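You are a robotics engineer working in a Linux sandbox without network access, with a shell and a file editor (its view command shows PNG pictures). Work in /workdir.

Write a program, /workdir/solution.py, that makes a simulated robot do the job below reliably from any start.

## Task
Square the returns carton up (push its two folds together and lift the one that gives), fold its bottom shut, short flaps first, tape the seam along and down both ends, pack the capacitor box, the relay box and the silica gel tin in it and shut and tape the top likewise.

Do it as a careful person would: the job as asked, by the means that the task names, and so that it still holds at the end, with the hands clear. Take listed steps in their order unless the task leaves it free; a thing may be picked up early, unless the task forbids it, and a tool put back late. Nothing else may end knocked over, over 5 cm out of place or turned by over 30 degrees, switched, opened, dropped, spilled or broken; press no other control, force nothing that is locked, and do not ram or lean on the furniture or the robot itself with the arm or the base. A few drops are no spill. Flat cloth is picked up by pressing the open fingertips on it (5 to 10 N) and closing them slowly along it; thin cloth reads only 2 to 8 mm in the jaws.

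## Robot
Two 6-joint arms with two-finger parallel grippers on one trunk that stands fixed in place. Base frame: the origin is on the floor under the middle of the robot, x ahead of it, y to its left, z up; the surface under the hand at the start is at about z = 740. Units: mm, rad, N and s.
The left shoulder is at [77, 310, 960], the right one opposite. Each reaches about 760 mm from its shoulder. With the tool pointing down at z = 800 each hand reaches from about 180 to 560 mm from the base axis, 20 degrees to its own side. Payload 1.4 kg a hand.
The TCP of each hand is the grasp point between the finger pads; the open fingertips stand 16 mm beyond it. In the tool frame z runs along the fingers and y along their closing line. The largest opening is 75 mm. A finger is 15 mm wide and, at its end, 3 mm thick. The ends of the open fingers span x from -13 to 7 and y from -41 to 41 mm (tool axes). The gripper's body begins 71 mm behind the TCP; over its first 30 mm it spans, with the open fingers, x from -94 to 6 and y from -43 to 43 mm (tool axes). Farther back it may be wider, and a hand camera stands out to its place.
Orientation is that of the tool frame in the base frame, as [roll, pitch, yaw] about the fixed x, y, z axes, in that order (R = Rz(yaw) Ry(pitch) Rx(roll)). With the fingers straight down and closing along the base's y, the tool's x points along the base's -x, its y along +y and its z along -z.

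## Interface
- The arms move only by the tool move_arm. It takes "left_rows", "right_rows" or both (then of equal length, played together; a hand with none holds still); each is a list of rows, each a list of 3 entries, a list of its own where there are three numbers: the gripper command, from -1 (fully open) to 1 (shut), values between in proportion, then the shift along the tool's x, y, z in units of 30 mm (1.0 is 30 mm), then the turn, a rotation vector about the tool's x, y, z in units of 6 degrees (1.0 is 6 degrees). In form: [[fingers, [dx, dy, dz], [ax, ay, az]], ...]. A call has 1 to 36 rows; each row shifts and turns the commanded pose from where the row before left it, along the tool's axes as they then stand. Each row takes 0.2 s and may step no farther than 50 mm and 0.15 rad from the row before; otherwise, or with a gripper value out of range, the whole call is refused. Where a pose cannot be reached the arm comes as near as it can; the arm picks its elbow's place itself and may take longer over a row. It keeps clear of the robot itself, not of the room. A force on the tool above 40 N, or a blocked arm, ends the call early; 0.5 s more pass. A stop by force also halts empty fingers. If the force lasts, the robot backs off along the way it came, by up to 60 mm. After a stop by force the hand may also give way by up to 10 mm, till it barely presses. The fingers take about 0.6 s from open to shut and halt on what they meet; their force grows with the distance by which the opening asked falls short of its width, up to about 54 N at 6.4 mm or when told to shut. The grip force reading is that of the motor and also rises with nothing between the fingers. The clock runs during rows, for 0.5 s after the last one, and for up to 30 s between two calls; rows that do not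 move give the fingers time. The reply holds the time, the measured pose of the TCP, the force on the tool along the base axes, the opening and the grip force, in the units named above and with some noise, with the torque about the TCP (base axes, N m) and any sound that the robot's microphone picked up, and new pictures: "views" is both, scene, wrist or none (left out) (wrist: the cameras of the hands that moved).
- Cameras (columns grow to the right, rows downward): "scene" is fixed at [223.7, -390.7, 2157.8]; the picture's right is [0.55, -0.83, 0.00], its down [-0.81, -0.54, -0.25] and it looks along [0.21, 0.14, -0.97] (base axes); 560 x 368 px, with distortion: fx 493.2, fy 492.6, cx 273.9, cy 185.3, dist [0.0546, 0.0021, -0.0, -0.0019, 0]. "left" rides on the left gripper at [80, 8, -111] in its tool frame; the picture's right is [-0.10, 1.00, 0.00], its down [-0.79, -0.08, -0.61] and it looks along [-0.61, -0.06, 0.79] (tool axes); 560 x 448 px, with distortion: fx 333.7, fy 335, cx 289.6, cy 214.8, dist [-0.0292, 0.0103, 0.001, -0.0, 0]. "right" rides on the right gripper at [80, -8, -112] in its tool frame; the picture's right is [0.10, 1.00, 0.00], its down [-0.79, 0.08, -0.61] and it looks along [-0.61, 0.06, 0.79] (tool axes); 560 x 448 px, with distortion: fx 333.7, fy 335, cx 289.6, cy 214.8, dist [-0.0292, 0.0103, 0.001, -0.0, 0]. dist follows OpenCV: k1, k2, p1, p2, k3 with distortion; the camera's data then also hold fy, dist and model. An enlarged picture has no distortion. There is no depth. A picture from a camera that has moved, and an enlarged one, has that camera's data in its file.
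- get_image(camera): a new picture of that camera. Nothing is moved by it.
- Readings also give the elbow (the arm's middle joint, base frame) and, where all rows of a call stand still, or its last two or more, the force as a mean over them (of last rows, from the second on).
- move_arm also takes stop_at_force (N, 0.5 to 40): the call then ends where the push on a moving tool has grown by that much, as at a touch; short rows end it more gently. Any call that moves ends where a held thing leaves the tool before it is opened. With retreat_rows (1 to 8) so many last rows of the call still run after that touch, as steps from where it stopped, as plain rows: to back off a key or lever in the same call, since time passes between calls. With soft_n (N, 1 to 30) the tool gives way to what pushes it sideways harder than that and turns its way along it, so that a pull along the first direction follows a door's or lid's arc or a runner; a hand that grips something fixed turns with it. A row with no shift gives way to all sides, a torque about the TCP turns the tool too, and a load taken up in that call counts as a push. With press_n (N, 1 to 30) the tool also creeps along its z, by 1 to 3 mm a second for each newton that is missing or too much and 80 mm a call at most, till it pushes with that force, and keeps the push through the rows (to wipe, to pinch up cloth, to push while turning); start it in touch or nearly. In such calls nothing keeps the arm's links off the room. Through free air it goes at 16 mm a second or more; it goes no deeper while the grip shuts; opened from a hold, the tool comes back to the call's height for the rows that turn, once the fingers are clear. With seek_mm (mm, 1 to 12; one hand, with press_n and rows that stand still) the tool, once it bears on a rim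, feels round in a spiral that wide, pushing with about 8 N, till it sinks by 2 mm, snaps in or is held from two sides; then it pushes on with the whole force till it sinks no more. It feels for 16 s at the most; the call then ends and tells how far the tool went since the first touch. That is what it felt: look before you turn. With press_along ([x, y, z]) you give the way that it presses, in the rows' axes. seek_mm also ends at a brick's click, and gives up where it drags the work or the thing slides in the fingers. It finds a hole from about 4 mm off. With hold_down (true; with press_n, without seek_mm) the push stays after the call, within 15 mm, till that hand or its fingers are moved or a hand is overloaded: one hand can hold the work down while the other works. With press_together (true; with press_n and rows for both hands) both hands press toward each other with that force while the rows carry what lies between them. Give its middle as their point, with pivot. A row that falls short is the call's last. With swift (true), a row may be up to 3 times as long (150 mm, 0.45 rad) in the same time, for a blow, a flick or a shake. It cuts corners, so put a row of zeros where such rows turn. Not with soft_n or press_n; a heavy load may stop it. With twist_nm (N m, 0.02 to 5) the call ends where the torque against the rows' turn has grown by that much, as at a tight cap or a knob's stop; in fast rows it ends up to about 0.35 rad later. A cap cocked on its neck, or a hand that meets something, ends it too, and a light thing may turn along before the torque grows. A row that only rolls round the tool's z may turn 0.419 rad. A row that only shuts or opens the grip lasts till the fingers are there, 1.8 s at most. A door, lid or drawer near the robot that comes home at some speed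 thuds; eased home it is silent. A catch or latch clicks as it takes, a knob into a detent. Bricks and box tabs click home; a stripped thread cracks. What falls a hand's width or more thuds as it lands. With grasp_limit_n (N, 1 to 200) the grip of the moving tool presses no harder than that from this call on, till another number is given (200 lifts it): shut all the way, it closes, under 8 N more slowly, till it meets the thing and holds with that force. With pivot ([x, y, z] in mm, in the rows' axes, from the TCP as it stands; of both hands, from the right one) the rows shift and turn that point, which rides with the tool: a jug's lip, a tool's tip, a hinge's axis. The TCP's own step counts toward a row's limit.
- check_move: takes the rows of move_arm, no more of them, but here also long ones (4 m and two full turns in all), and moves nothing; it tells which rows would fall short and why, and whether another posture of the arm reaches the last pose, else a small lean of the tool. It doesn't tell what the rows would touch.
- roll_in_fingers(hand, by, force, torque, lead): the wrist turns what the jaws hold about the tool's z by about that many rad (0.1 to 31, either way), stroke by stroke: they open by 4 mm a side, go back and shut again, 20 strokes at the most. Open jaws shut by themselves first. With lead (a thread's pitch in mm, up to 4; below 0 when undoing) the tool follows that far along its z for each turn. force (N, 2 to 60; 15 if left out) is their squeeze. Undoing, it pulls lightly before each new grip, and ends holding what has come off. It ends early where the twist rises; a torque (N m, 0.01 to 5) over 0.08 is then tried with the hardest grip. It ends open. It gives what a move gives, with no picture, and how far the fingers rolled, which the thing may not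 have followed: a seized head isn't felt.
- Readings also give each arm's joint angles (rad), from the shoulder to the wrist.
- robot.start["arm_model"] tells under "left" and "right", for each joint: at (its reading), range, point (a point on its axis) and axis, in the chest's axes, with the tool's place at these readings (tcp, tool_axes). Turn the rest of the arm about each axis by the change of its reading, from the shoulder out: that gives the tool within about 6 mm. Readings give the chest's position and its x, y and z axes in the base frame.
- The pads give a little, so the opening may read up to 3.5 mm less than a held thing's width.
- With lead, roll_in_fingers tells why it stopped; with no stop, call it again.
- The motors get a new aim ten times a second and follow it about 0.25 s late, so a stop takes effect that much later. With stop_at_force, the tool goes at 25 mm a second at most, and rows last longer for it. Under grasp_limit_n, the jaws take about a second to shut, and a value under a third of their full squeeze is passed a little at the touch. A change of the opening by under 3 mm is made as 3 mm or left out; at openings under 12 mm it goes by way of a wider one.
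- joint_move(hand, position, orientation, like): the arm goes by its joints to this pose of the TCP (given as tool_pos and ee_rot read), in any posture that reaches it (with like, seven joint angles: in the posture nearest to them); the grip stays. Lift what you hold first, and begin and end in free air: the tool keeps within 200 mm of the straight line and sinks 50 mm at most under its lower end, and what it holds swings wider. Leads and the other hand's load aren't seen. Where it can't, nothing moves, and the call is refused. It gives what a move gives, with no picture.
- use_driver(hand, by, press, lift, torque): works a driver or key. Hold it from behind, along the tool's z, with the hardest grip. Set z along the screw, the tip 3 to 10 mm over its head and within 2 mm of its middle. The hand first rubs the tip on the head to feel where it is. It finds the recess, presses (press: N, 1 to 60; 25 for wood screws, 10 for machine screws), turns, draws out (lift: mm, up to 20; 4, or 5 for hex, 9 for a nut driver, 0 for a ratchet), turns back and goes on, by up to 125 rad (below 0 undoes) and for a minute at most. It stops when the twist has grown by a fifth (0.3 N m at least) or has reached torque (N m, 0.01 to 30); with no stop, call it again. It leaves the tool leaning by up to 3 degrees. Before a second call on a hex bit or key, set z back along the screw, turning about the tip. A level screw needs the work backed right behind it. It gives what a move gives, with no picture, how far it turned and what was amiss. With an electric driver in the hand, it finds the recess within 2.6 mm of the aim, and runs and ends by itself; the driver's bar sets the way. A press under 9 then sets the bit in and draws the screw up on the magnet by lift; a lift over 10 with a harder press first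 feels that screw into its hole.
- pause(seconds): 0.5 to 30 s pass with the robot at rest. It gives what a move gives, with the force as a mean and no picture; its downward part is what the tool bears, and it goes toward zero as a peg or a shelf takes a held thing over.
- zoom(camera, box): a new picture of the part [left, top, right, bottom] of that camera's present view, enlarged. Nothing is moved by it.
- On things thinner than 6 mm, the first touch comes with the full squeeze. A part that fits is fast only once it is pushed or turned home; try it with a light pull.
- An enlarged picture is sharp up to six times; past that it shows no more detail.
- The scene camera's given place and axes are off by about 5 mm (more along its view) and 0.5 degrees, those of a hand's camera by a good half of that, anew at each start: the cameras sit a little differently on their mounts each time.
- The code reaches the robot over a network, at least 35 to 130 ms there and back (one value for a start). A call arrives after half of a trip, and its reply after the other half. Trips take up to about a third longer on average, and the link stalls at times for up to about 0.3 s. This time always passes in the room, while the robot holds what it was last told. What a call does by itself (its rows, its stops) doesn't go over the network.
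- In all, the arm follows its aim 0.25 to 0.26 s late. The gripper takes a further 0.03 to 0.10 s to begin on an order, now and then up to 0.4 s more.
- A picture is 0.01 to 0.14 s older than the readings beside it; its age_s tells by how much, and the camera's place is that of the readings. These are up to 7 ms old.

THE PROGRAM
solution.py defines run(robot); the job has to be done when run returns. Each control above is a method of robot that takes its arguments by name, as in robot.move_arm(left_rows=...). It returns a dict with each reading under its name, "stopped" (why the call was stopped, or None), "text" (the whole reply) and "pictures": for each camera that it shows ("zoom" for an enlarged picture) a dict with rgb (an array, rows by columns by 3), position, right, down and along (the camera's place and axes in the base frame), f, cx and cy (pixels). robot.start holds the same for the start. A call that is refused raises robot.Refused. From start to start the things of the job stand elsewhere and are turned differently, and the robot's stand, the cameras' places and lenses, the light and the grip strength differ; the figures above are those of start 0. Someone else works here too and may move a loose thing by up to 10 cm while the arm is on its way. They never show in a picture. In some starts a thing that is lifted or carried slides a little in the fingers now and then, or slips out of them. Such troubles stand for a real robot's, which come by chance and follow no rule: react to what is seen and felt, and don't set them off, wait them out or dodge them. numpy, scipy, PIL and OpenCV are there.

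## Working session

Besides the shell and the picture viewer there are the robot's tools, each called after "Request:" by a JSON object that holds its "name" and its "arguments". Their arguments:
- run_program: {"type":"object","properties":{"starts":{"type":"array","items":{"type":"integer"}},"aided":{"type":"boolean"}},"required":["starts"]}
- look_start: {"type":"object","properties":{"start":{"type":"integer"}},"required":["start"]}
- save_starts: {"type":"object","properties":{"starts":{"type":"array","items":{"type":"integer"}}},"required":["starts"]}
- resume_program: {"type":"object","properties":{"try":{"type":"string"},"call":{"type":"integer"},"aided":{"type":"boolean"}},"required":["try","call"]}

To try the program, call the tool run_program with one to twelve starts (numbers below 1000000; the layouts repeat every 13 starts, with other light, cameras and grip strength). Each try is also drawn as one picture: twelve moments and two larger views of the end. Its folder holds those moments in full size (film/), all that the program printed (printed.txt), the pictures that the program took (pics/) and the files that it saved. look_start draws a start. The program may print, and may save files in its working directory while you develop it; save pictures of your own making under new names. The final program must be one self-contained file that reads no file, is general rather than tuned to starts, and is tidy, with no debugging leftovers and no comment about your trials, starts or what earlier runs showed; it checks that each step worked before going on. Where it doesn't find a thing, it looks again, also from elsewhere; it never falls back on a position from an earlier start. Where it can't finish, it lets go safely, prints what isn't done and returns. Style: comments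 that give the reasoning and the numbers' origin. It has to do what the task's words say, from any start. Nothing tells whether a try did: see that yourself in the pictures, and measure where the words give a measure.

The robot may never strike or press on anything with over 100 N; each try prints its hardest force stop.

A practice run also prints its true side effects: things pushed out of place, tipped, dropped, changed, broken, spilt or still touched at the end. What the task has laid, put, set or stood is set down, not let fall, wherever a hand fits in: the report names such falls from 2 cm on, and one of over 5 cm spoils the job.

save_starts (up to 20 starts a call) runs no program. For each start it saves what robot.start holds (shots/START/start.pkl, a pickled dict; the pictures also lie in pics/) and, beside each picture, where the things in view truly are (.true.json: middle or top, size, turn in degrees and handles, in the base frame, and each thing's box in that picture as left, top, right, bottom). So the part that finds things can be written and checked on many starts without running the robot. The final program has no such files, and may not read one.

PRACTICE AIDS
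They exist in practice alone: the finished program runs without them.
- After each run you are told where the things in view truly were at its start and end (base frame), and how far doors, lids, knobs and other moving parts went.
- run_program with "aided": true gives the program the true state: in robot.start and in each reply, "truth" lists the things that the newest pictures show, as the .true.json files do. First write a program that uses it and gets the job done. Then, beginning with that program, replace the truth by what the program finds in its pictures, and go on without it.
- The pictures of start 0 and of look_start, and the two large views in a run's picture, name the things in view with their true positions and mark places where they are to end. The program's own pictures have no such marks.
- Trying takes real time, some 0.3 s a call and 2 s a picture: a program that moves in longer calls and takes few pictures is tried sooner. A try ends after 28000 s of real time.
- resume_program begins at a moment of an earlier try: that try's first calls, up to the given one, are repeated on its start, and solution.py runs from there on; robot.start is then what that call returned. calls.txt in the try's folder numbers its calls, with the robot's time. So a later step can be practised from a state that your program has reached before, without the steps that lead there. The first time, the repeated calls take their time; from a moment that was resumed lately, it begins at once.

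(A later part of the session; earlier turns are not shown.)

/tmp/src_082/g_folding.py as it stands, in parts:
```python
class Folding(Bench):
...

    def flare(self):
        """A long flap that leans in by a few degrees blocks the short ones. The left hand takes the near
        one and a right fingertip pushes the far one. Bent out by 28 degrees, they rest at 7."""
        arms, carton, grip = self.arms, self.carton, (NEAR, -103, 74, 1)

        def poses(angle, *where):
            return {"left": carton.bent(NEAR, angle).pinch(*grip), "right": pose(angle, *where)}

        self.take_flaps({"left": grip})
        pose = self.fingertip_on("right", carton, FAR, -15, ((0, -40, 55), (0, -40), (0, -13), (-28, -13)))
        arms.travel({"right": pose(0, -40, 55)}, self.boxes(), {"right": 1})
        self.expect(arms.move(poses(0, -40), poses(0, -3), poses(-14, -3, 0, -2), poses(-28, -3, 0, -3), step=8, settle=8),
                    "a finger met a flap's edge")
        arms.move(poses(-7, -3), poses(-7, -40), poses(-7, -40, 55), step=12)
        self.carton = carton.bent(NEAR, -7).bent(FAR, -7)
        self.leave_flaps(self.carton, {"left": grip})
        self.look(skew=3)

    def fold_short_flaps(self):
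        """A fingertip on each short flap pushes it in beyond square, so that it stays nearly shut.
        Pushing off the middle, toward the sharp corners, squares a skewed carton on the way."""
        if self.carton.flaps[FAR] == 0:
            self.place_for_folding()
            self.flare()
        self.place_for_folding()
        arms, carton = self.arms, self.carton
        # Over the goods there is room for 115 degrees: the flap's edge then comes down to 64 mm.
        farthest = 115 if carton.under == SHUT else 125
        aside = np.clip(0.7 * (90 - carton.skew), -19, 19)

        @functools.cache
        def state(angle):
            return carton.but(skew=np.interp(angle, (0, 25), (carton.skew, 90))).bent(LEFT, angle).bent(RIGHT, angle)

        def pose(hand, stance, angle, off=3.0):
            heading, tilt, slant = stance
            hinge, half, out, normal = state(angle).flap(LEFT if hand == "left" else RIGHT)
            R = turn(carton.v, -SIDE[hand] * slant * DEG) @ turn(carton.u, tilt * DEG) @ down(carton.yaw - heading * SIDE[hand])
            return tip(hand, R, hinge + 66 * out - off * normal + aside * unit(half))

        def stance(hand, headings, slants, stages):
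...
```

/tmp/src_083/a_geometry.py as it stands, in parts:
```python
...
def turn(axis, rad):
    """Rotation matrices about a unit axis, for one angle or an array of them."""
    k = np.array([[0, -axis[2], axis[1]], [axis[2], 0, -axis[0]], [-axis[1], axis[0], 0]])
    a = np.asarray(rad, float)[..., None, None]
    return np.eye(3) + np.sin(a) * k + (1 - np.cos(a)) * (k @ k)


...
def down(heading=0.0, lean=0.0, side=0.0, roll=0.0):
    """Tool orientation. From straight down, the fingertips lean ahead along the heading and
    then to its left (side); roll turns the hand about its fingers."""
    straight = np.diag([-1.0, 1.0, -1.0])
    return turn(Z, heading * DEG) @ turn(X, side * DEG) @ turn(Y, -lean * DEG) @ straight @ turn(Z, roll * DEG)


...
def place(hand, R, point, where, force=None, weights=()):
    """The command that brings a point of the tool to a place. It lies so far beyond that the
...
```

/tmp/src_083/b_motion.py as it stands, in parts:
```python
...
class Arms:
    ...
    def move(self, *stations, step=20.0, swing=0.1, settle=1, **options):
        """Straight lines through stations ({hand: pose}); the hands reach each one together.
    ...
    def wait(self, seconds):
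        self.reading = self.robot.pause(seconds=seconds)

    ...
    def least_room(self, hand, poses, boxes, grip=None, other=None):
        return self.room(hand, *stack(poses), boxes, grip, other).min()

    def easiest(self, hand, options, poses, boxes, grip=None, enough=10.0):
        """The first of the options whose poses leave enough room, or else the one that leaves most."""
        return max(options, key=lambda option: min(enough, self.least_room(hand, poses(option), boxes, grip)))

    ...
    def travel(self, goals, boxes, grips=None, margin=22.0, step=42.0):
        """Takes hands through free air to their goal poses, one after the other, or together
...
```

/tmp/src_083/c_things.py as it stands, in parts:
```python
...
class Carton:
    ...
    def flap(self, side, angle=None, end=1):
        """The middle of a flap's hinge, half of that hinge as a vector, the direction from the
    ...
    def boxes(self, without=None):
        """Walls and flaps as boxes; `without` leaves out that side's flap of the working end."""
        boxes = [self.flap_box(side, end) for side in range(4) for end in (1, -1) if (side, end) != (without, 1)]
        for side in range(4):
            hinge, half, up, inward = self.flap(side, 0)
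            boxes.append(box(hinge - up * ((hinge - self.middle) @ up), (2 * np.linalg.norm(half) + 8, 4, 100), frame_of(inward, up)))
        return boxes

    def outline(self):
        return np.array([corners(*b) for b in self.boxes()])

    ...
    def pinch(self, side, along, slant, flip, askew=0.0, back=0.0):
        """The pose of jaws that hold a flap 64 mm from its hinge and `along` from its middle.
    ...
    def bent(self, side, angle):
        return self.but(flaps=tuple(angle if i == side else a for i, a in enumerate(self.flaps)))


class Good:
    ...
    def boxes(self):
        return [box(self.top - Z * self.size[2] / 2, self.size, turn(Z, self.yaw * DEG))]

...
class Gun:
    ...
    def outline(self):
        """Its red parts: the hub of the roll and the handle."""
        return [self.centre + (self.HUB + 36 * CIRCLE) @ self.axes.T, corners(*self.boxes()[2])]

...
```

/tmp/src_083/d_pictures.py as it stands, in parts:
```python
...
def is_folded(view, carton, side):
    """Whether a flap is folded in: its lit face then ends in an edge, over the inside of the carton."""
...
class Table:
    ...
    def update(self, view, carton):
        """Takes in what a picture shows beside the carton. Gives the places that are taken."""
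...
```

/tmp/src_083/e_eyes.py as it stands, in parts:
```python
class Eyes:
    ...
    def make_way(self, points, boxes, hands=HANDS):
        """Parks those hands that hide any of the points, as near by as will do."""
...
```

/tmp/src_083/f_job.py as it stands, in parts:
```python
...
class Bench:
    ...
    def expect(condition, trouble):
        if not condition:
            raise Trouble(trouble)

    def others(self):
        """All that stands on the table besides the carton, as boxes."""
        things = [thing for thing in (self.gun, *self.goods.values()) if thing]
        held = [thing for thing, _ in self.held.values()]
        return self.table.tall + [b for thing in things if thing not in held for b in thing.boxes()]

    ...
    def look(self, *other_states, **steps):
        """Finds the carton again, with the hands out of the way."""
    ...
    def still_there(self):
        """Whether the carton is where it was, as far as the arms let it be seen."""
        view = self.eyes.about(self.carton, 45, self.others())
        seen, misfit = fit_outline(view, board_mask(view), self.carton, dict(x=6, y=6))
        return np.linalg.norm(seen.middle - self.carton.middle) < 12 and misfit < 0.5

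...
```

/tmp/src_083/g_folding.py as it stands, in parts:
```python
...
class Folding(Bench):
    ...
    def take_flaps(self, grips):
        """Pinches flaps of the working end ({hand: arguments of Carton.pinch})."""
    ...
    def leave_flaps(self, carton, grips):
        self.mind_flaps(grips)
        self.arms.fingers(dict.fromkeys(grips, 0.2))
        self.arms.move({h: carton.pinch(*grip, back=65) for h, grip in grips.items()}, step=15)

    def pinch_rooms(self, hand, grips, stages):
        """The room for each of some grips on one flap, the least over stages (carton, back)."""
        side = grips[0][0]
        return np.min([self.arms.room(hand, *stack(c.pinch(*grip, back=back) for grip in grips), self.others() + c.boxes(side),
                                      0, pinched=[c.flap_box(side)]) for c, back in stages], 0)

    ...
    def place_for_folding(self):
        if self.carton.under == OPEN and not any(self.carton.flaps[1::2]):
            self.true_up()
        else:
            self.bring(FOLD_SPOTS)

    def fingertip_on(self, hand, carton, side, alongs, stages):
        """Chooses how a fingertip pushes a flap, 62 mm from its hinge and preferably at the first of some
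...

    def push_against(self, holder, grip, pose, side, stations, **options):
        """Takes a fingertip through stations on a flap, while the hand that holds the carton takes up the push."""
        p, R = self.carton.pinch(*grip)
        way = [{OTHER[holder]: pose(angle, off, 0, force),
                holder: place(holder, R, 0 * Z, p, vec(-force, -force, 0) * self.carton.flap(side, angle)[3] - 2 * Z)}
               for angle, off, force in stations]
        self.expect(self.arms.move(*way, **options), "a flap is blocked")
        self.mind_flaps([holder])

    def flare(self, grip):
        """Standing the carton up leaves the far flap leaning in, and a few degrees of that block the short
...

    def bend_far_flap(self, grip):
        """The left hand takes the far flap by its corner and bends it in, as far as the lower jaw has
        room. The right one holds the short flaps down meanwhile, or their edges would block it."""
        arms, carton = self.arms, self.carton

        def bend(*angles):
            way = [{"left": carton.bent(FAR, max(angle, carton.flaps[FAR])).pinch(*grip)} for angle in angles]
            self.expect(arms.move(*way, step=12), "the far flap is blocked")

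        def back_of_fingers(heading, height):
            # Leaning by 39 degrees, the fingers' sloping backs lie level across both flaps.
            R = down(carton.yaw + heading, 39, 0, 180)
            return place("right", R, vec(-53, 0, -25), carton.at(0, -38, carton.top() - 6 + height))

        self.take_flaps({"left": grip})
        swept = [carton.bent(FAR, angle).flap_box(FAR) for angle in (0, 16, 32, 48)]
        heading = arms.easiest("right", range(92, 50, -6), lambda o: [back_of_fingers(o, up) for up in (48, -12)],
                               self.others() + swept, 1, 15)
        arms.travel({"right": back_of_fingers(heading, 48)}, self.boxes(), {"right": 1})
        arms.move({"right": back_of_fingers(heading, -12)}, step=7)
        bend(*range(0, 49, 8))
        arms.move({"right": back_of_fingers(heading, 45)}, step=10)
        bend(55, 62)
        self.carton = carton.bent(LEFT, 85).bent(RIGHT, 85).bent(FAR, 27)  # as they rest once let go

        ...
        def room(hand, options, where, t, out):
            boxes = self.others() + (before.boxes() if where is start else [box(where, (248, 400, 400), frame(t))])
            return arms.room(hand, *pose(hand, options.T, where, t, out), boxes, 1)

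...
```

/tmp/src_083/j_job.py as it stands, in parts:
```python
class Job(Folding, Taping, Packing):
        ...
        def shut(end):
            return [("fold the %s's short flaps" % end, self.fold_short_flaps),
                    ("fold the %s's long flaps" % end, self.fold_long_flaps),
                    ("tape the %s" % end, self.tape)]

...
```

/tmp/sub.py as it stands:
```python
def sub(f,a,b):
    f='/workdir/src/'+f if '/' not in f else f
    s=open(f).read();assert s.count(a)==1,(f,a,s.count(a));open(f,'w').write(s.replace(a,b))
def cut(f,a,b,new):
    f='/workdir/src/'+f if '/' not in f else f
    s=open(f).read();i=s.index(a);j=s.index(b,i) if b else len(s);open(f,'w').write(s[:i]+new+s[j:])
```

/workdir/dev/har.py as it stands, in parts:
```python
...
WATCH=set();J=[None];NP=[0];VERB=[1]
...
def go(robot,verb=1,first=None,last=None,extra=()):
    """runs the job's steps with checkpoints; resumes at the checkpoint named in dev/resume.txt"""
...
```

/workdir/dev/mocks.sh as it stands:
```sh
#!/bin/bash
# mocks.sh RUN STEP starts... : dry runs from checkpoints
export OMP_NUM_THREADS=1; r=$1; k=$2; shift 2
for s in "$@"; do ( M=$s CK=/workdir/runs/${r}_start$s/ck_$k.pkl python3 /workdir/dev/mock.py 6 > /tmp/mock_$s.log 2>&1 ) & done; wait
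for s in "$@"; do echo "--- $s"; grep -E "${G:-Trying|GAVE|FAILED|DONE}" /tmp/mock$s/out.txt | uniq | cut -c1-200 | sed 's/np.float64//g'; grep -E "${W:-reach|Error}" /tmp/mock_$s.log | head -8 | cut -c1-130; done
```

```bash
cd /workdir; cat > dev/ov.sh <<'E'
#!/bin/bash
for d in runs/$1_start*; do echo "--- ${d#runs/} L$(( ${d##*start} % 13 ))"; grep -E '^==|Trying|FAILED|GAVE|DONE' $d/out.txt | awk '/^==/{s=$2;next} {print s": "$0}' | sed 's/Trying to [^:]*: //' | uniq -c | cut -c5-120; done
E
chmod +x dev/ov.sh; dev/ov.sh 083; sed -n '/^== 3/,$p' runs/083_start88/out.txt | head -64 | cut -c1-170
```

```text
--- 083_start103 L12
  2 4: a short flap stands open.
  3 4: the carton is not in the shape that it should have.
  1 4: GAVE UP fold the bottom's short flaps
--- 083_start88 L10
  5 4: a short flap stands open.
  1 4: GAVE UP fold the bottom's short flaps
--- 083_start89 L11
  5 4: the carton is not in the shape that it should have.
  1 4: GAVE UP fold the bottom's short flaps
--- 083_start91 L0
  5 2: an arm was stopped on its way.
  1 2: GAVE UP stand it up
--- 083_start92 L1
  1 2: a flap is not in the jaws.
  4 4: a short flap stands open.
  1 4: a pose is out of the left arm's reach.
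  1 4: GAVE UP fold the bottom's short flaps
--- 083_start93 L2
  1 2: the carton has been moved.
  4 2: an arm was stopped on its way.
  1 2: GAVE UP stand it up
--- 083_start94 L3
  1 3: the short flaps were out of reach.
  4 3: the carton is not in the shape that it should have.
  1 3: GAVE UP square it up
--- 083_start95 L4
  1 2: an arm was stopped on its way.
  1 3: the carton is not in the shape that it should have.
  1 4: a short flap stands open.
  4 4: the carton could not be brought to where the hands can work on it.
  1 4: GAVE UP fold the bottom's short flaps
--- 083_start96 L5
  5 4: a short flap stands open.
  1 4: GAVE UP fold the bottom's short flaps
--- 083_start97 L6
  1 4: a flap is blocked.
  4 4: a short flap stands open.
  1 4: GAVE UP fold the bottom's short flaps
--- 083_start98 L7
  5 4: a short flap stands open.
  1 4: GAVE UP fold the bottom's short flaps
--- 083_start99 L8
  4 4: a short flap stands open.
  1 4: the carton could not be brought to where the hands can work on it.
  1 4: GAVE UP fold the bottom's short flaps
== 3 square it up call=68 t=160 real=237 cpu=27
   grip (3, 0, -30, -1, -24) 15.206277936544325
   grip (1, 0, 30, 1, 0) 32.0206360317984
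   fit v014_fit C(434,-194,y3,p90,s74) 0.077
  take_flaps:128 t=168 | l [437 -79 976] e=[0 1 0] F=[0 0 1] w=56.4 | r [ 450 -319  975] e=[-1 -1  0] F=[0 1 0] w=56.8
  take_flaps:129 t=170 | l [438 -70 971] e=[ 1 10 -4] F=[1 0 3] w=2.7 | r [ 452 -326  975] e=[ 0 -7  1] F=[ 1 -3  1] w=2.7
  twist:169 t=175 | l [469 -57 974] e=[-7 10 -7] F=[-3  5 -3] w=2.7 | r [ 450 -309  982] e=[ 6 -4  2] F=[2 0 1] w=2.7
   T  [ 376 -244  882] y-7 t88 mid=[ 451. -201.] LBF=-17 LW=128
  twist:171 t=193 | l [447 -63 971] e=[-3  9 -5] F=[ 2 -2  2] w=2.7 | r [ 472 -318  976] e=[ 0 -7  2] F=[ 1 -3  2] w=2.7
   T  [ 357 -205  878] y5 t90 mid=[ 444. -201.] LBF=-18 LW=87
  leave_flaps:137 t=195 | l [449 -70 976] e=[-1  2  0] F=[ 0 -1  0] w=29.6 | r [ 471 -313  976] e=[ 0 -2  1] F=[ 2 -1  0] w=29.6
  leave_flaps:138 t=197 | l [ 430  -74 1043] e=[-1  0  2] F=[-2  2  0] w=29.6 | r [ 452 -311 1039] e=[0 1 0] F=[0 0 0] w=29.6
   fit v015_fit C(447,-192,y7,p90,s84) 0.091
  look t=200 C(447,-192,y7,p90,s84)
   T  [ 355 -197  876] y7 t90 mid=[ 442. -193.] LBF=-5 LW=86
== 4 fold the bottom's short flaps call=82 t=200 real=302 cpu=30
   grip (0, 0, -15, 1, -8) 12.415576199460032
   fit v016_fit C(444,-192,y7,p90,s84) 0.093
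  take_flaps:128 t=208 | r [ 362 -193  973] e=[ 0  0 -2] F=[1 0 0] w=56.8
  take_flaps:129 t=211 | r [ 360 -193  973] e=[-1 -1 -2] F=[-1  0  2] w=2.7
   grip left 2 [-30.  60.  -8.  40.] 11.510218557121647
  push_against:252 t=223 | l [ 554 -143  980] e=[-10  -5   0] F=[-4  0  1] | r [ 365 -193  973] e=[11  2  1] F=[3 1 1] w=2.7
   T  KBF=-6 [ 376 -196  877] y5 t90 mid=[ 463. -195.] FBF=-10 LBF=-5 LW=86
  push_against:252 t=225 | l [ 490 -155  988] e=[-1  0 -1] F=[ 4 -4  1] | r [ 362 -194  973] e=[1 1 0] F=[ 0 -1  3] w=2.7
   T  [ 372 -196  877] y5 t88 mid=[ 459. -196.] FBF=-7 LBF=-5 LW=85
  flare:263 t=227 | l [ 491 -156 1038] e=[0 0 1] F=[-2  2  0]
   T  [ 372 -196  877] y5 t88 mid=[ 459. -196.] FBF=-7 LBF=-5 LW=85
   grip left 3 [ 0. 42. -8. 30.] 8.711991049170706
  push_against:252 t=237 | l [ 410 -127  894] e=[  6 -11  11] F=[ 2 -2  7] | r [ 355 -195  972] e=[-6  4  1] F=[-2  0  1] w=2.7
   T  [ 366 -195  876] y6 t85 mid=[ 417. -264.] LW=30
  push_against:252 t=261 | l [ 403 -115  979] e=[ 1  1 -3] F=[0 0 0] | r [ 357 -194  972] e=[-4  1  0] F=[0 0 2] w=2.7
   T  [ 369 -195  876] y6 t84 mid=[ 433. -252.] LW=42
  leave_flaps:137 t=263 | r [ 360 -194  972] e=[-1  0  0] F=[-2  0  0] w=29.6
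  leave_flaps:138 t=265 | r [ 365 -203 1038] e=[ 2 -1 -2] F=[-2  1 -1] w=29.6
   fit v017_fit C(437,-238,y52,p90,s136) 0.342
   fit v018_fit C(442,-252,y14,p90,s53) 0.263
   fit v019_fit C(442,-252,y14,p90,s53) 0.159
  look t=270 C(442,-252,y14,p90,s53)
   T  [ 358 -227  876] y15 t90 mid=[ 439. -256.] LW=55
      folded 3 [0.1 0.1 0.  0.1 0.1 0.1 0.1 0.  0.  0.1 0.1 0.1 0.1 0.2 0.4 0.5 0.4] [0 0 0 0 0 0 0 0 0 0 0 0 0 0 0 0 0]
Trying to fold the bottom's short flaps: a short flap stands open.
  back_off:28 t=275 | l [ 387  213 1036] e=[-1  0  0] F=[-1  0  0]
  back_off:29 t=276 | l [ 387  213 1036] e=[-1  0  0] F=[1 0 0]
  let_go:40 t=277 | r [ 149 -629 1039] e=[ 1 -1  2] F=[ 0  2 -1] w=44.5
  back_off:28 t=278 | r [ 150 -630 1041] e=[ 2 -2  2] F=[ 0  2 -2] w=44.5
  back_off:29 t=280 | r [ 151 -630 1041] e=[ 2 -2  2] F=[ 0  1 -2] w=44.5
   fit v020_fit C(442,-253,y15,p90,s52) 0.058
  look t=280 C(442,-253,y15,p90,s52)
   T  [ 358 -227  876] y15 t90 mid=[ 439. -256.] LW=55
   fit v021_fit G(495,-515,y-12) 0.102
   grip (3, -25, -45, -1, -24) 7.88045503534363
   grip (1, 0, 30, 1, 0) 24.62485473417353
   fit v022_fit C(440,-252,y15,p90,s52) 0.065
  take_flaps:128 t=292 | l [ 445 -152  980] e=[-1  1  2] F=[0 0 0] w=56.4 | r [ 483 -374  976] e=[1 0 1] F=[0 0 1] w=55.8
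  take_flaps:129 t=295 | l [ 447 -147  976] e=[ 2  6 -2] F=[1 0 2] w=2.7 | r [ 486 -381  977] e=[ 3 -6  2] F=[ 1 -2  2] w=2.7
  twist:169 t=300 | l [493 -40 977] e=[-8  8 -7] F=[-3  4 -2] w=2.7 | r [ 447 -308  981] e=[ 9 -5  1] F=[-1  0  0] w=2.7
   T  [ 384 -250  884] y-7 t88 mid=[ 454. -199.] LBF=-15 LW=134
  twist:171 t=319 | l [478 -58 974] e=[ 0 10 -4] F=[ 0 -1  3] w=2.7 | r [ 476 -316  977] e=[ 4 -5  2] F=[-1 -1  0] w=2.7
   T  [ 365 -205  880] y6 t90 mid=[ 452. -201.] LBF=-16 LW=87
  leave_flaps:137 t=321 | l [478 -65 977] e=[ 0  4 -2] F=[-1  2  0] w=29.6 | r [ 473 -313  975] e=[ 2 -2  1] F=[0 1 0] w=29.9
  leave_flaps:138 t=323 | l [ 451  -71 1042] e=[ 1  0 -2] F=[0 0 0] w=29.6 | r [ 453 -313 1039] e=[ 1 -1  0] F=[2 0 1] w=29.9
   fit v023_fit C(452,-190,y7,p90,s86) 0.085
  look t=326 C(452,-190,y7,p90,s86)
   T  [ 363 -195  876] y6 t90 mid=[ 450. -191.] LBF=-4 LW=87
```

```bash
cd /workdir; python3 - <<'E'
import sys;sys.path.insert(0,'dev')
from sub import *
f='g_folding.py'
cut(f,'''    def push_against(self''','''    def bend_far_flap''','''    def flare(self):
        """Standing the carton up leaves the far flap leaning in, and a few degrees of that block the short
        flaps. The right hand holds the near flap, and the left fingertip pushes the far one out."""
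        arms, carton = self.arms, self.carton
        grips = list(itertools.product([NEAR], (0, 25, 50), range(-45, 46, 15), (1, -1), (0, -8)))
        rooms = self.pinch_rooms("right", grips, [(carton, 60), (carton, 0)])
        grip = grips[np.argmax(np.minimum(rooms, 15) - np.abs(grips) @ vec(0, 0.02, 0.03, 0, 0.3))]
        self.eyes.make_way(carton.outline(), self.boxes(), ["left"])
        self.take_flaps({"right": grip})
        p, R = carton.pinch(*grip)
        pose = self.fingertip_on("left", carton, FAR, (40, 55, 25), ((0, -38, 48), (0, -38), (0, -13), (-26, -13)))

        def poses(angle, off, up=0.0, force=0.0):
            return {"left": pose(angle, off, up, -force), "right": place("right", R, 0 * Z, p, -force * carton.v - 2 * Z)}

        arms.travel({"left": pose(0, -38, 48)}, self.boxes(), {"left": 1})
        self.expect(arms.move(poses(0, -38), poses(0, -3), poses(-13, -3, 0, 4), poses(-26, -3, 0, 6), step=8, settle=8), "a finger met a flap's edge")
        arms.move(poses(-5, -3), poses(0, -38), poses(0, -38, 48), step=12)
        self.leave_flaps(carton, {"right": grip})
        self.carton = carton.bent(FAR, -2)
        self.look(skew=5)

    def fold_short_flaps(self):
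        """Both hands push the short flaps in beyond square, so that they stay nearly shut. Between two
        points the open sleeve would shear and collapse, so the jaws are open, with both tips on the flap."""
        if self.carton.flaps == OPEN:
            self.place_for_folding()
            self.flare()
        self.place_for_folding()
        arms, carton = self.arms, self.carton
        # Over the goods there is room for 115 degrees: the flap's edge then comes down to 64 mm.
        farthest = 115 if carton.under == SHUT else 127

        @functools.cache
        def state(angle):
            return carton.but(skew=np.interp(angle, (0, 25), (carton.skew, 90))).bent(LEFT, angle).bent(RIGHT, angle)

        def pose(hand, stance, angle, off=3.0):
            hinge, half, out, normal = state(angle).flap(LEFT if hand == "left" else RIGHT)
            return tip(hand, down(carton.yaw + state(angle).skew - 90 * (1 + SIDE[hand]), *stance), hinge + 66 * out - off * normal)

        def stance(hand):
            other_half = box(carton.at(200 * SIDE[hand], 0, 300), (400, 600, 600), carton.frame)
            return arms.easiest(hand, [(lean, tilt) for tilt in (0, -8, 8, -16) for lean in (34, 42, 26, 50)],
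                                lambda stance: [pose(hand, stance, *stage) for stage in ((0, 45), (0,), (45,), (90,), (farthest,))],
                                self.others() + state(farthest).boxes() + [other_half], -1, 6)

        stances = {hand: stance(hand) for hand in HANDS}

        def poses(*stage):
            return {hand: pose(hand, stances[hand], *stage) for hand in HANDS}

        print("   grip", stances, [round(arms.least_room(h, [poses(a)[h] for a in range(0, farthest + 1, 5)], self.others() + state(farthest).boxes(), -1)) for h in HANDS])
        arms.travel(poses(0, 45), self.boxes(), dict(left=-1, right=-1))
        self.expect(self.still_there(), "the carton has been moved")
        for a in (0,10,20,30,45,60): arms.move(poses(a), step=7)
        self.expect(arms.move(*map(poses, np.linspace(60, farthest, 8)), step=7), "a short flap is blocked")
        arms.wait(20)
        arms.move(*map(poses, np.linspace(farthest, 65, 5)), poses(65, 30), step=12)
        self.carton = state(75)
        view = self.look(skew=5)
        for side in (LEFT, RIGHT):
            self.carton = self.carton.bent(side, 75 * is_folded(view, self.carton, side))
        self.expect(all(self.carton.flaps[1::2]), "a short flap stands open")

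''')
E
cat > solution.py <<'E'
import sys; sys.path.insert(0,'/workdir/dev')
from har import *
def run(robot):
    WATCH.update(['twist','flare','fold_short_flaps','bend','press_flap','fold_long_flaps','tape','tip_over','put_good','take_good']);go(robot,last=5)
E
export OMP_NUM_THREADS=1; G='^==|Trying|FAILED|GAVE|WARN|grip|shove|Error' dev/mocks.sh 083 4 88 95 2>&1 | cut -c1-150 | awk '/^== 6/{skip=1} /^---|^\/tmp|^start/{skip=0} !skip' | head -40; for s in 88 96 92 97 98; do python3 dev/ck.py 083 $s 4; done
```

```text
--- 88
== 4 fold the bottom's short flaps call=82 t=200 real=0 cpu=0
   grip left 2 [-30.  60.  -8.  40.] 11.510218557121647
   grip {'left': (34, 8), 'right': (26, -8)} [3, 8]
WARN reach right 0.0 [ -15.    28.2   64.    87.9   27.1 -108. ]
WARN reach right 0.02 [ -14.2   27.6   64.9   87.1   27.1 -107. ]
== 5 fold the bottom's long flaps call=102 t=251 real=6 cpu=6
   grip right 0 [ 0. 15. -8. 45.] 12.07553243496309
   grip left 2 [ 0. 69. -8. 96.] 12.53611396668795
WARN reach right 0.0 [ -15.    28.2   64.    87.9   27.1 -108. ]   after    grip {'left': (34
WARN reach right 0.02 [ -14.2   27.6   64.9   87.1   27.1 -107. ]   after    grip {'left': (34
--- 95
== 4 fold the bottom's short flaps call=120 t=268 real=0 cpu=0
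   grip left 2 [-15.  60.  19.  40.] 11.139445219231789
   grip {'left': (42, 0), 'right': (26, -16)} [1, -1]
Trying to fold the bottom's short flaps: a pose is out of the right arm's reach.
   grip {'left': (42, 0), 'right': (26, -16)} [1, -1]
Trying to fold the bottom's short flaps: a pose is out of the right arm's reach.
   grip {'left': (42, 0), 'right': (26, -16)} [1, -1]
Trying to fold the bottom's short flaps: a pose is out of the right arm's reach.
   grip {'left': (42, 0), 'right': (26, -16)} [1, -1]
Trying to fold the bottom's short flaps: a pose is out of the right arm's reach.
   grip {'left': (42, 0), 'right': (26, -16)} [1, -1]
Trying to fold the bottom's short flaps: a pose is out of the right arm's reach.
GAVE UP fold the bottom's short flaps
call 82 clock 199.7 ['82 200.5 s check_move\n']
call 62 clock 153.6 ['62 154.2 s check_move\n']
call 91 clock 216.9 ['91 217.7 s check_move\n']
call 63 clock 159.6 ['63 160.2 s check_move\n']
call 86 clock 197.0 ['86 197.8 s check_move\n']
```

```bash
cd /workdir; python3 - <<'E'
import sys;sys.path.insert(0,'dev')
from sub import *
f='g_folding.py'
cut(f,'''        def pose(hand, stance, angle, off=3.0):
            hinge, half, out, normal = state(angle)''','''        stances = {hand: stance''','''        def pose(hand, stance, angle, off=3.0):
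            lean, first, last = stance  # turned about the flap's normal, the hand keeps both tips on it
            hinge, _, out, normal = state(angle).flap(LEFT if hand == "left" else RIGHT)
            R = turn(normal, (first + (last - first) * angle / farthest) * DEG) @ down(carton.yaw + state(angle).skew - 90 * (1 + SIDE[hand]), lean)
            return tip(hand, R, hinge + 63 * out - off * normal)

        def stance(hand):
            options = vec(*itertools.product(range(20, 57, 6), range(-24, 25, 6), range(-24, 25, 8)))
            boxes = self.others() + state(farthest).boxes() + [box(carton.at(200 * SIDE[hand], 0, 300), (400, 600, 600), carton.frame)]
            rooms = np.min([arms.room(hand, *pose(hand, options.T, *stage), boxes, -1) for stage in ((0, 40), (0,), (30,), (60,), (90,), (farthest,))], 0)
            return options[np.argmax(np.minimum(rooms, 10) - np.abs(options - vec(32, 0, 0)) @ vec(0.05, 0.1, 0.05))]

''')
sub(f,"arms.travel(poses(0, 45), self.boxes(), dict(left=-1","arms.travel(poses(0, 40), self.boxes(), dict(left=-1")
E
export OMP_NUM_THREADS=1; G='^==|Trying|FAILED|GAVE|WARN|grip .\W|shove|Error' dev/mocks.sh 083 4 88 95 99 103 2>&1 | cut -c1-150 | awk '/^== 6/{skip=1} /^---|^\/tmp|^start/{skip=0} !skip' | head -40
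```

```text
--- 88
== 4 fold the bottom's short flaps call=82 t=200 real=0 cpu=0
   grip {'left': array([38.,  0.,  0.]), 'right': array([ 26., -18.,   0.])} [4, 7]
WARN reach left 0.02 [-42.5  48.7  37.8  62.7 -23.4  33.6]
WARN reach right -0.06 [  -1.8   30.6   62.8   91.2   25.6 -109.1]
WARN reach right -0.03 [  -2.2   29.2   62.6   90.    25.2 -107.3]
== 5 fold the bottom's long flaps call=102 t=252 real=13 cpu=7
WARN reach left 0.02 [-42.5  48.7  37.8  62.7 -23.4  33.6]   after   fold_short_flaps:3
WARN reach right -0.06 [  -1.8   30.6   62.8   91.2   25.6 -109.1]   after   fold_short_flaps:3
WARN reach right -0.03 [  -2.2   29.2   62.6   90.    25.2 -107.3]   after   fold_short_flaps:3
--- 95
== 4 fold the bottom's short flaps call=120 t=268 real=0 cpu=0
   grip {'left': array([44.,  0.,  0.]), 'right': array([ 26., -12.,   0.])} [1, 4]
WARN reach right -0.06 [  -6.9   28.5   66.1   91.3   25.4 -109.1]
WARN reach right -0.04 [  -7.6   27.4   65.8   90.2   25.  -107.5]
== 5 fold the bottom's long flaps call=140 t=322 real=15 cpu=8
WARN reach right -0.06 [  -6.9   28.5   66.1   91.3   25.4 -109.1]   after   fold_short_flaps:3
WARN reach right -0.04 [  -7.6   27.4   65.8   90.2   25.  -107.5]   after   fold_short_flaps:3
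--- 99
== 4 fold the bottom's short flaps call=62 t=162 real=0 cpu=0
   grip {'left': array([38.,  0.,  0.]), 'right': array([ 26., -12.,   0.])} [0, 8]
WARN reach left 0.01 [-41.4  50.6  35.8  64.1 -25.1  36.9]
WARN reach left 0.0 [-42.2  52.6  35.2  62.5 -24.7  36.1]
WARN reach left -0.02 [-41.5  53.   29.5  67.9 -25.1  36.8]
WARN reach right -0.03 [  -1.5   30.2   63.5   89.6   25.8 -103.2]
WARN reach left -0.0 [-40.6  50.5  33.   68.  -24.2  35.5]
WARN reach right -0.0 [  -1.9   28.8   63.4   88.1   25.4 -101.4]
== 5 fold the bottom's long flaps call=91 t=231 real=17 cpu=9
WARN reach left 0.01 [-41.4  50.6  35.8  64.1 -25.1  36.9]   after   fold_short_flaps:3
WARN reach left 0.0 [-42.2  52.6  35.2  62.5 -24.7  36.1]   after   fold_short_flaps:3
WARN reach left 0.0 [-42.2  52.6  35.2  62.5 -24.7  36.1]   after   fold_short_flaps:3
WARN reach left -0.02 [-41.5  53.   29.5  67.9 -25.1  36.8]   after   fold_short_flaps:3
WARN reach right -0.03 [  -1.5   30.2   63.5   89.6   25.8 -103.2]   after   fold_short_flaps:3
WARN reach left -0.0 [-40.6  50.5  33.   68.  -24.2  35.5]   after   fold_short_flaps:3
WARN reach right -0.0 [  -1.9   28.8   63.4   88.1   25.4 -101.4]   after   fold_short_flaps:3
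--- 103
== 4 fold the bottom's short flaps call=62 t=157 real=0 cpu=0
   grip {'left': array([38.,  0.,  0.]), 'right': array([ 26., -12.,   0.])} [2, 2]
WARN reach right 0.02 [ -15.2   29.    64.    87.    28.5 -115.9]
WARN reach right 0.02 [  -2.9   29.3   66.6   86.9   26.1 -108.7]
```

```bash
cd /workdir; wc -l src/*.py; cat solution.py; cat src/a_geometry.py
```

```text
   185 src/a_geometry.py
   221 src/b_motion.py
   182 src/c_things.py
   335 src/d_pictures.py
   167 src/e_eyes.py
   223 src/f_job.py
   425 src/g_folding.py
   169 src/h_taping.py
   133 src/i_packing.py
    83 src/j_job.py
  2123 total
import sys; sys.path.insert(0,'/workdir/dev')
from har import *
def run(robot):
    WATCH.update(['twist','flare','fold_short_flaps','bend','press_flap','fold_long_flaps','tape','tip_over','put_good','take_good']);go(robot,last=5)
import contextlib
import functools
import itertools
import re

import cv2
import numpy as np
from scipy.optimize import least_squares, minimize
from scipy.spatial.transform import Rotation

# ----------------------------------------------------------------------------- geometry
# Lengths are in mm, forces in N. Joint angles are in rad, all other angles in degrees.
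X, Y, Z = np.eye(3)
DEG = np.pi / 180
HANDS = ("left", "right")
SIDE = {"left": 1, "right": -1}
OTHER = {"left": "right", "right": "left"}
TABLE_Z = 740.0


def vec(*a):
    return np.array(a, float)


def unit(v):
    return v / np.linalg.norm(v)


def turn(axis, rad):
    """Rotation matrices about a unit axis, for one angle or an array of them."""
    k = np.array([[0, -axis[2], axis[1]], [axis[2], 0, -axis[0]], [-axis[1], axis[0], 0]])
    a = np.asarray(rad, float)[..., None, None]
    return np.eye(3) + np.sin(a) * k + (1 - np.cos(a)) * (k @ k)


def rotvec(R):
    return Rotation.from_matrix(R).as_rotvec()


def wrap(degrees, period=360):
    return (degrees + period / 2) % period - period / 2


def stack(poses):
    """Poses (position, orientation) as one array of positions and one of orientations."""
    return [np.array(part) for part in zip(*poses)]


def down(heading=0.0, lean=0.0, side=0.0, roll=0.0):
    """Tool orientation. From straight down, the fingertips lean ahead along the heading and
    then to its left (side); roll turns the hand about its fingers."""
    straight = np.diag([-1.0, 1.0, -1.0])
    return turn(Z, heading * DEG) @ turn(X, side * DEG) @ turn(Y, -lean * DEG) @ straight @ turn(Z, roll * DEG)


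# ----------------------------------------------------------------------------- the arms
# Link lengths and joint ranges are those of robot.start["arm_model"], written as a base
# yaw, three pitch joints, a wrist yaw and a wrist roll.
UPPER, FORE, WRIST = 264.0, vec(245, 0, 60), 74.0
FLANGE_TO_TCP = vec(44, 0, 166.3)
TOOL_AHEAD = np.array([[0, 0, 1], [0, 1, 0], [-1, 0, 0]], float)
LOW = vec(-2.58, -1.536, 0.035, -1.536, -1.536, -2.059)
HIGH = vec(2.58, 2.059, 3.054, 1.536, 1.536, 2.059)
# Joint stiffness in N m/rad, from the lag of the tool behind its command under known pushes.
STIFFNESS = vec(280, 350, 350, 30, 11.5, 9)
FINGERTIP, CAMERA = vec(-3, 0, 16), vec(84, 0, -117)


def shoulder(hand):
    return vec(60, 300 * SIDE[hand], 960)


def forward(hand, q):
    """Joint angles (..., 6) -> TCP, tool axes, a point on each joint's axis, those axes."""
    R1 = turn(Z, q[..., 0])
    p2 = shoulder(hand) + R1 @ vec(20, 0, 0)
    R2 = R1 @ turn(Y, q[..., 1])
    p3 = p2 + R2 @ (UPPER * Z)
    R3 = R2 @ turn(Y, q[..., 2] - np.pi / 2)
    p4 = p3 + R3 @ FORE
    R4 = R3 @ turn(Y, q[..., 3])
    p5 = p4 + R4 @ (WRIST * X)
    R5 = R4 @ turn(Z, q[..., 4])
    R = R5 @ turn(X, q[..., 5]) @ TOOL_AHEAD
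    points = [shoulder(hand), p2, p3, p4, p5, p5]
    return p5 + R @ FLANGE_TO_TCP, R, points, [Z, R1 @ Y, R1 @ Y, R1 @ Y, R4 @ Z, R5 @ X]


def inverse(hand, p, R):
    """Poses -> joint angles (elbow up) and the margin: rad left to the nearest joint stop,
    or, in units of 200 mm, the spare reach or the wrist's distance from the arm's own base.
    Below 0 the pose is out of reach. The robot also keeps the hand's camera 70 mm off the upper arm."""
    w = p - R @ FLANGE_TO_TCP - shoulder(hand)
    base = np.arctan2(w[..., 1], w[..., 0])
    M = turn(Z, -base) @ R @ TOOL_AHEAD.T
    pitch = np.arctan2(-M[..., 2, 0], M[..., 0, 0])
    yaw = np.arcsin(np.clip(M[..., 1, 0], -1, 1))
    roll = np.arctan2(-M[..., 1, 2], M[..., 1, 1])
    x = np.hypot(w[..., 0], w[..., 1]) - WRIST * np.cos(pitch) - 20
    z = w[..., 2] + WRIST * np.sin(pitch)
    reach, fore = np.hypot(x, z), np.linalg.norm(FORE)
    bend = np.arccos(np.clip((reach ** 2 - UPPER ** 2 - fore ** 2) / (2 * UPPER * fore), -1, 1))
    lift = np.arctan2(x, z) - np.arctan2(fore * np.sin(bend), UPPER + fore * np.cos(bend))
    elbow = bend + np.arctan2(FORE[2], FORE[0])
    q = np.stack([base, lift, elbow, wrap(pitch - lift - elbow + np.pi / 2, 2 * np.pi), yaw, roll], -1)
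    camera = (turn(Z, -base) @ (p + R @ CAMERA - shoulder(hand))[..., None])[..., 0] - 20 * X
    upper = turn(Y, lift) @ Z
    gap = np.linalg.norm(camera - upper * np.maximum((camera * upper).sum(-1, keepdims=True), 0), axis=-1)
    return q, np.min([np.minimum(q - LOW, HIGH - q).min(-1), (UPPER + fore - 8 - reach) / 200, (x - 60) / 200, (gap - 72) / 100], 0)


def place(hand, R, point, where, force=None, weights=()):
    """The command that brings a point of the tool to a place. It lies so far beyond that the
    soft joints push with `force` there and bear the weights ((tool point, N), ...)."""
    p = where - R @ point
    loads = [(p + R @ at, newtons * Z) for at, newtons in weights] + ([] if force is None else [(where, force)])
    if not loads:
        return p, R
    q = inverse(hand, p, R)[0]
    points, axes = forward(hand, q)[2:]
    torque = sum((np.cross(axes, (at - np.array(points)) / 1000) @ f for at, f in loads))
    return forward(hand, q + torque / STIFFNESS)[:2]


def tip(hand, R, where, force=None):
    return place(hand, R, FINGERTIP, where, force)


# ----------------------------------------------------------------------------- clearances
# The hand as balls (x, y, z, radius in the tool frame), from its given spans and from how
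# its fingers and camera look in the pictures. The first four of a finger are its tip.
FINGER_BALLS = vec([-7, 1.5, 12, 4], [2, 1.5, 12, 4], [-14, 3, -6, 6], [0, 3, -6, 6], [-26, 5, -28, 8],
                   [-3, 7, -28, 9], [-50, 9, -50, 10], [-25, 10, -52, 13], [-5, 11, -52, 13], [-80, 10, -62, 12])
BODY_BALLS = vec(*[[x, y, -78, 14] for x in (-80, -44, -8) for y in (-32, 0, 32)],
                 *[[-44, 0, z, 31] for z in (-105, -135, -165)],
                 [-80, 0, -100, 18], [15, 0, -120, 9], [45, 0, -120, 9])
FINGERTIP_BALLS = [0, 1, 2, 3, 10, 11, 12, 13]
# (from joint, to joint, share of the way, radius) along wrist, forearm and upper arm
LINK_BALLS = ([(4, 3, t, 37) for t in (0.5, 1)] + [(3, 2, t, 38) for t in (0.2, 0.4, 0.6, 0.8)]
              + [(3, 2, 1, 48)] + [(2, 1, t, 44) for t in (0.3, 0.6, 0.9)])


def hand_balls(hand, grip):
    finger = FINGER_BALLS + vec(0, 18.75 * (1 - grip), 0, 0)
    return np.vstack([finger, finger * vec(1, -1, 1, 1), BODY_BALLS, [*CAMERA + 8 * SIDE[hand] * Y, 22]])


def arm_balls(hand, q, tool_balls):
    """Centres (..., n, 3) and radii of the balls that stand for an arm with its hand."""
    p, R, joints, axes = forward(hand, q)
    tool = p[..., None, :] + tool_balls[:, :3] @ np.swapaxes(R, -1, -2)
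    links = [joints[a] + (joints[b] - joints[a]) * t for a, b, t, _ in LINK_BALLS]
    motor = [joints[4] + axes[4] * out for out in (35, 62)]  # the wrist's yaw motor stands out by 90 mm
    radii = np.r_[tool_balls[:, 3], [r for *_, r in LINK_BALLS], 33, 33]
    return np.concatenate([tool, np.stack(links + motor, -2)], -2), radii


def box(centre, size, R=np.eye(3)):
    return np.array(centre, float), np.array(size, float) / 2, R


def box_gaps(balls, boxes):
    """For each ball, its distance from the nearest box (below 0: how deep it is inside)."""
    centres, radii = balls
    gaps = np.full(centres.shape[:-1], 1e3)
    for centre, half, R in boxes:
        d = np.abs((centres - centre) @ R) - half
        gaps = np.minimum(gaps, np.linalg.norm(np.maximum(d, 0), axis=-1) + np.minimum(d.max(-1), 0))
    return gaps - radii


def ball_gap(a, b):
    d = np.linalg.norm(a[0][..., :, None, :] - b[0][..., None, :, :], axis=-1)
    return (d - a[1][:, None] - b[1]).min((-1, -2))


# The table; the robot's crossbar, as far out as check_move refuses the hand's camera; its mast;
# and the next table to the left, on which a heat sealer stands with its arm raised.
FIXED = [box((500, 0, TABLE_Z - 100), (3000, 3000, 200)), box((48, 0, 755), (236, 860, 210)),
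         box((-35, 0, 1300), (70, 70, 900)), box((720, 990, TABLE_Z), (1000, 1000, 500))]


def arm_gaps(hand, balls, boxes):
    """Like box_gaps, with all that is fixed. The robot also stops a hand 72 mm from the other shoulder."""
    return np.minimum(box_gaps(balls, boxes + FIXED), np.linalg.norm(balls[0] - shoulder(OTHER[hand]), axis=-1) - balls[1] - 72)
```

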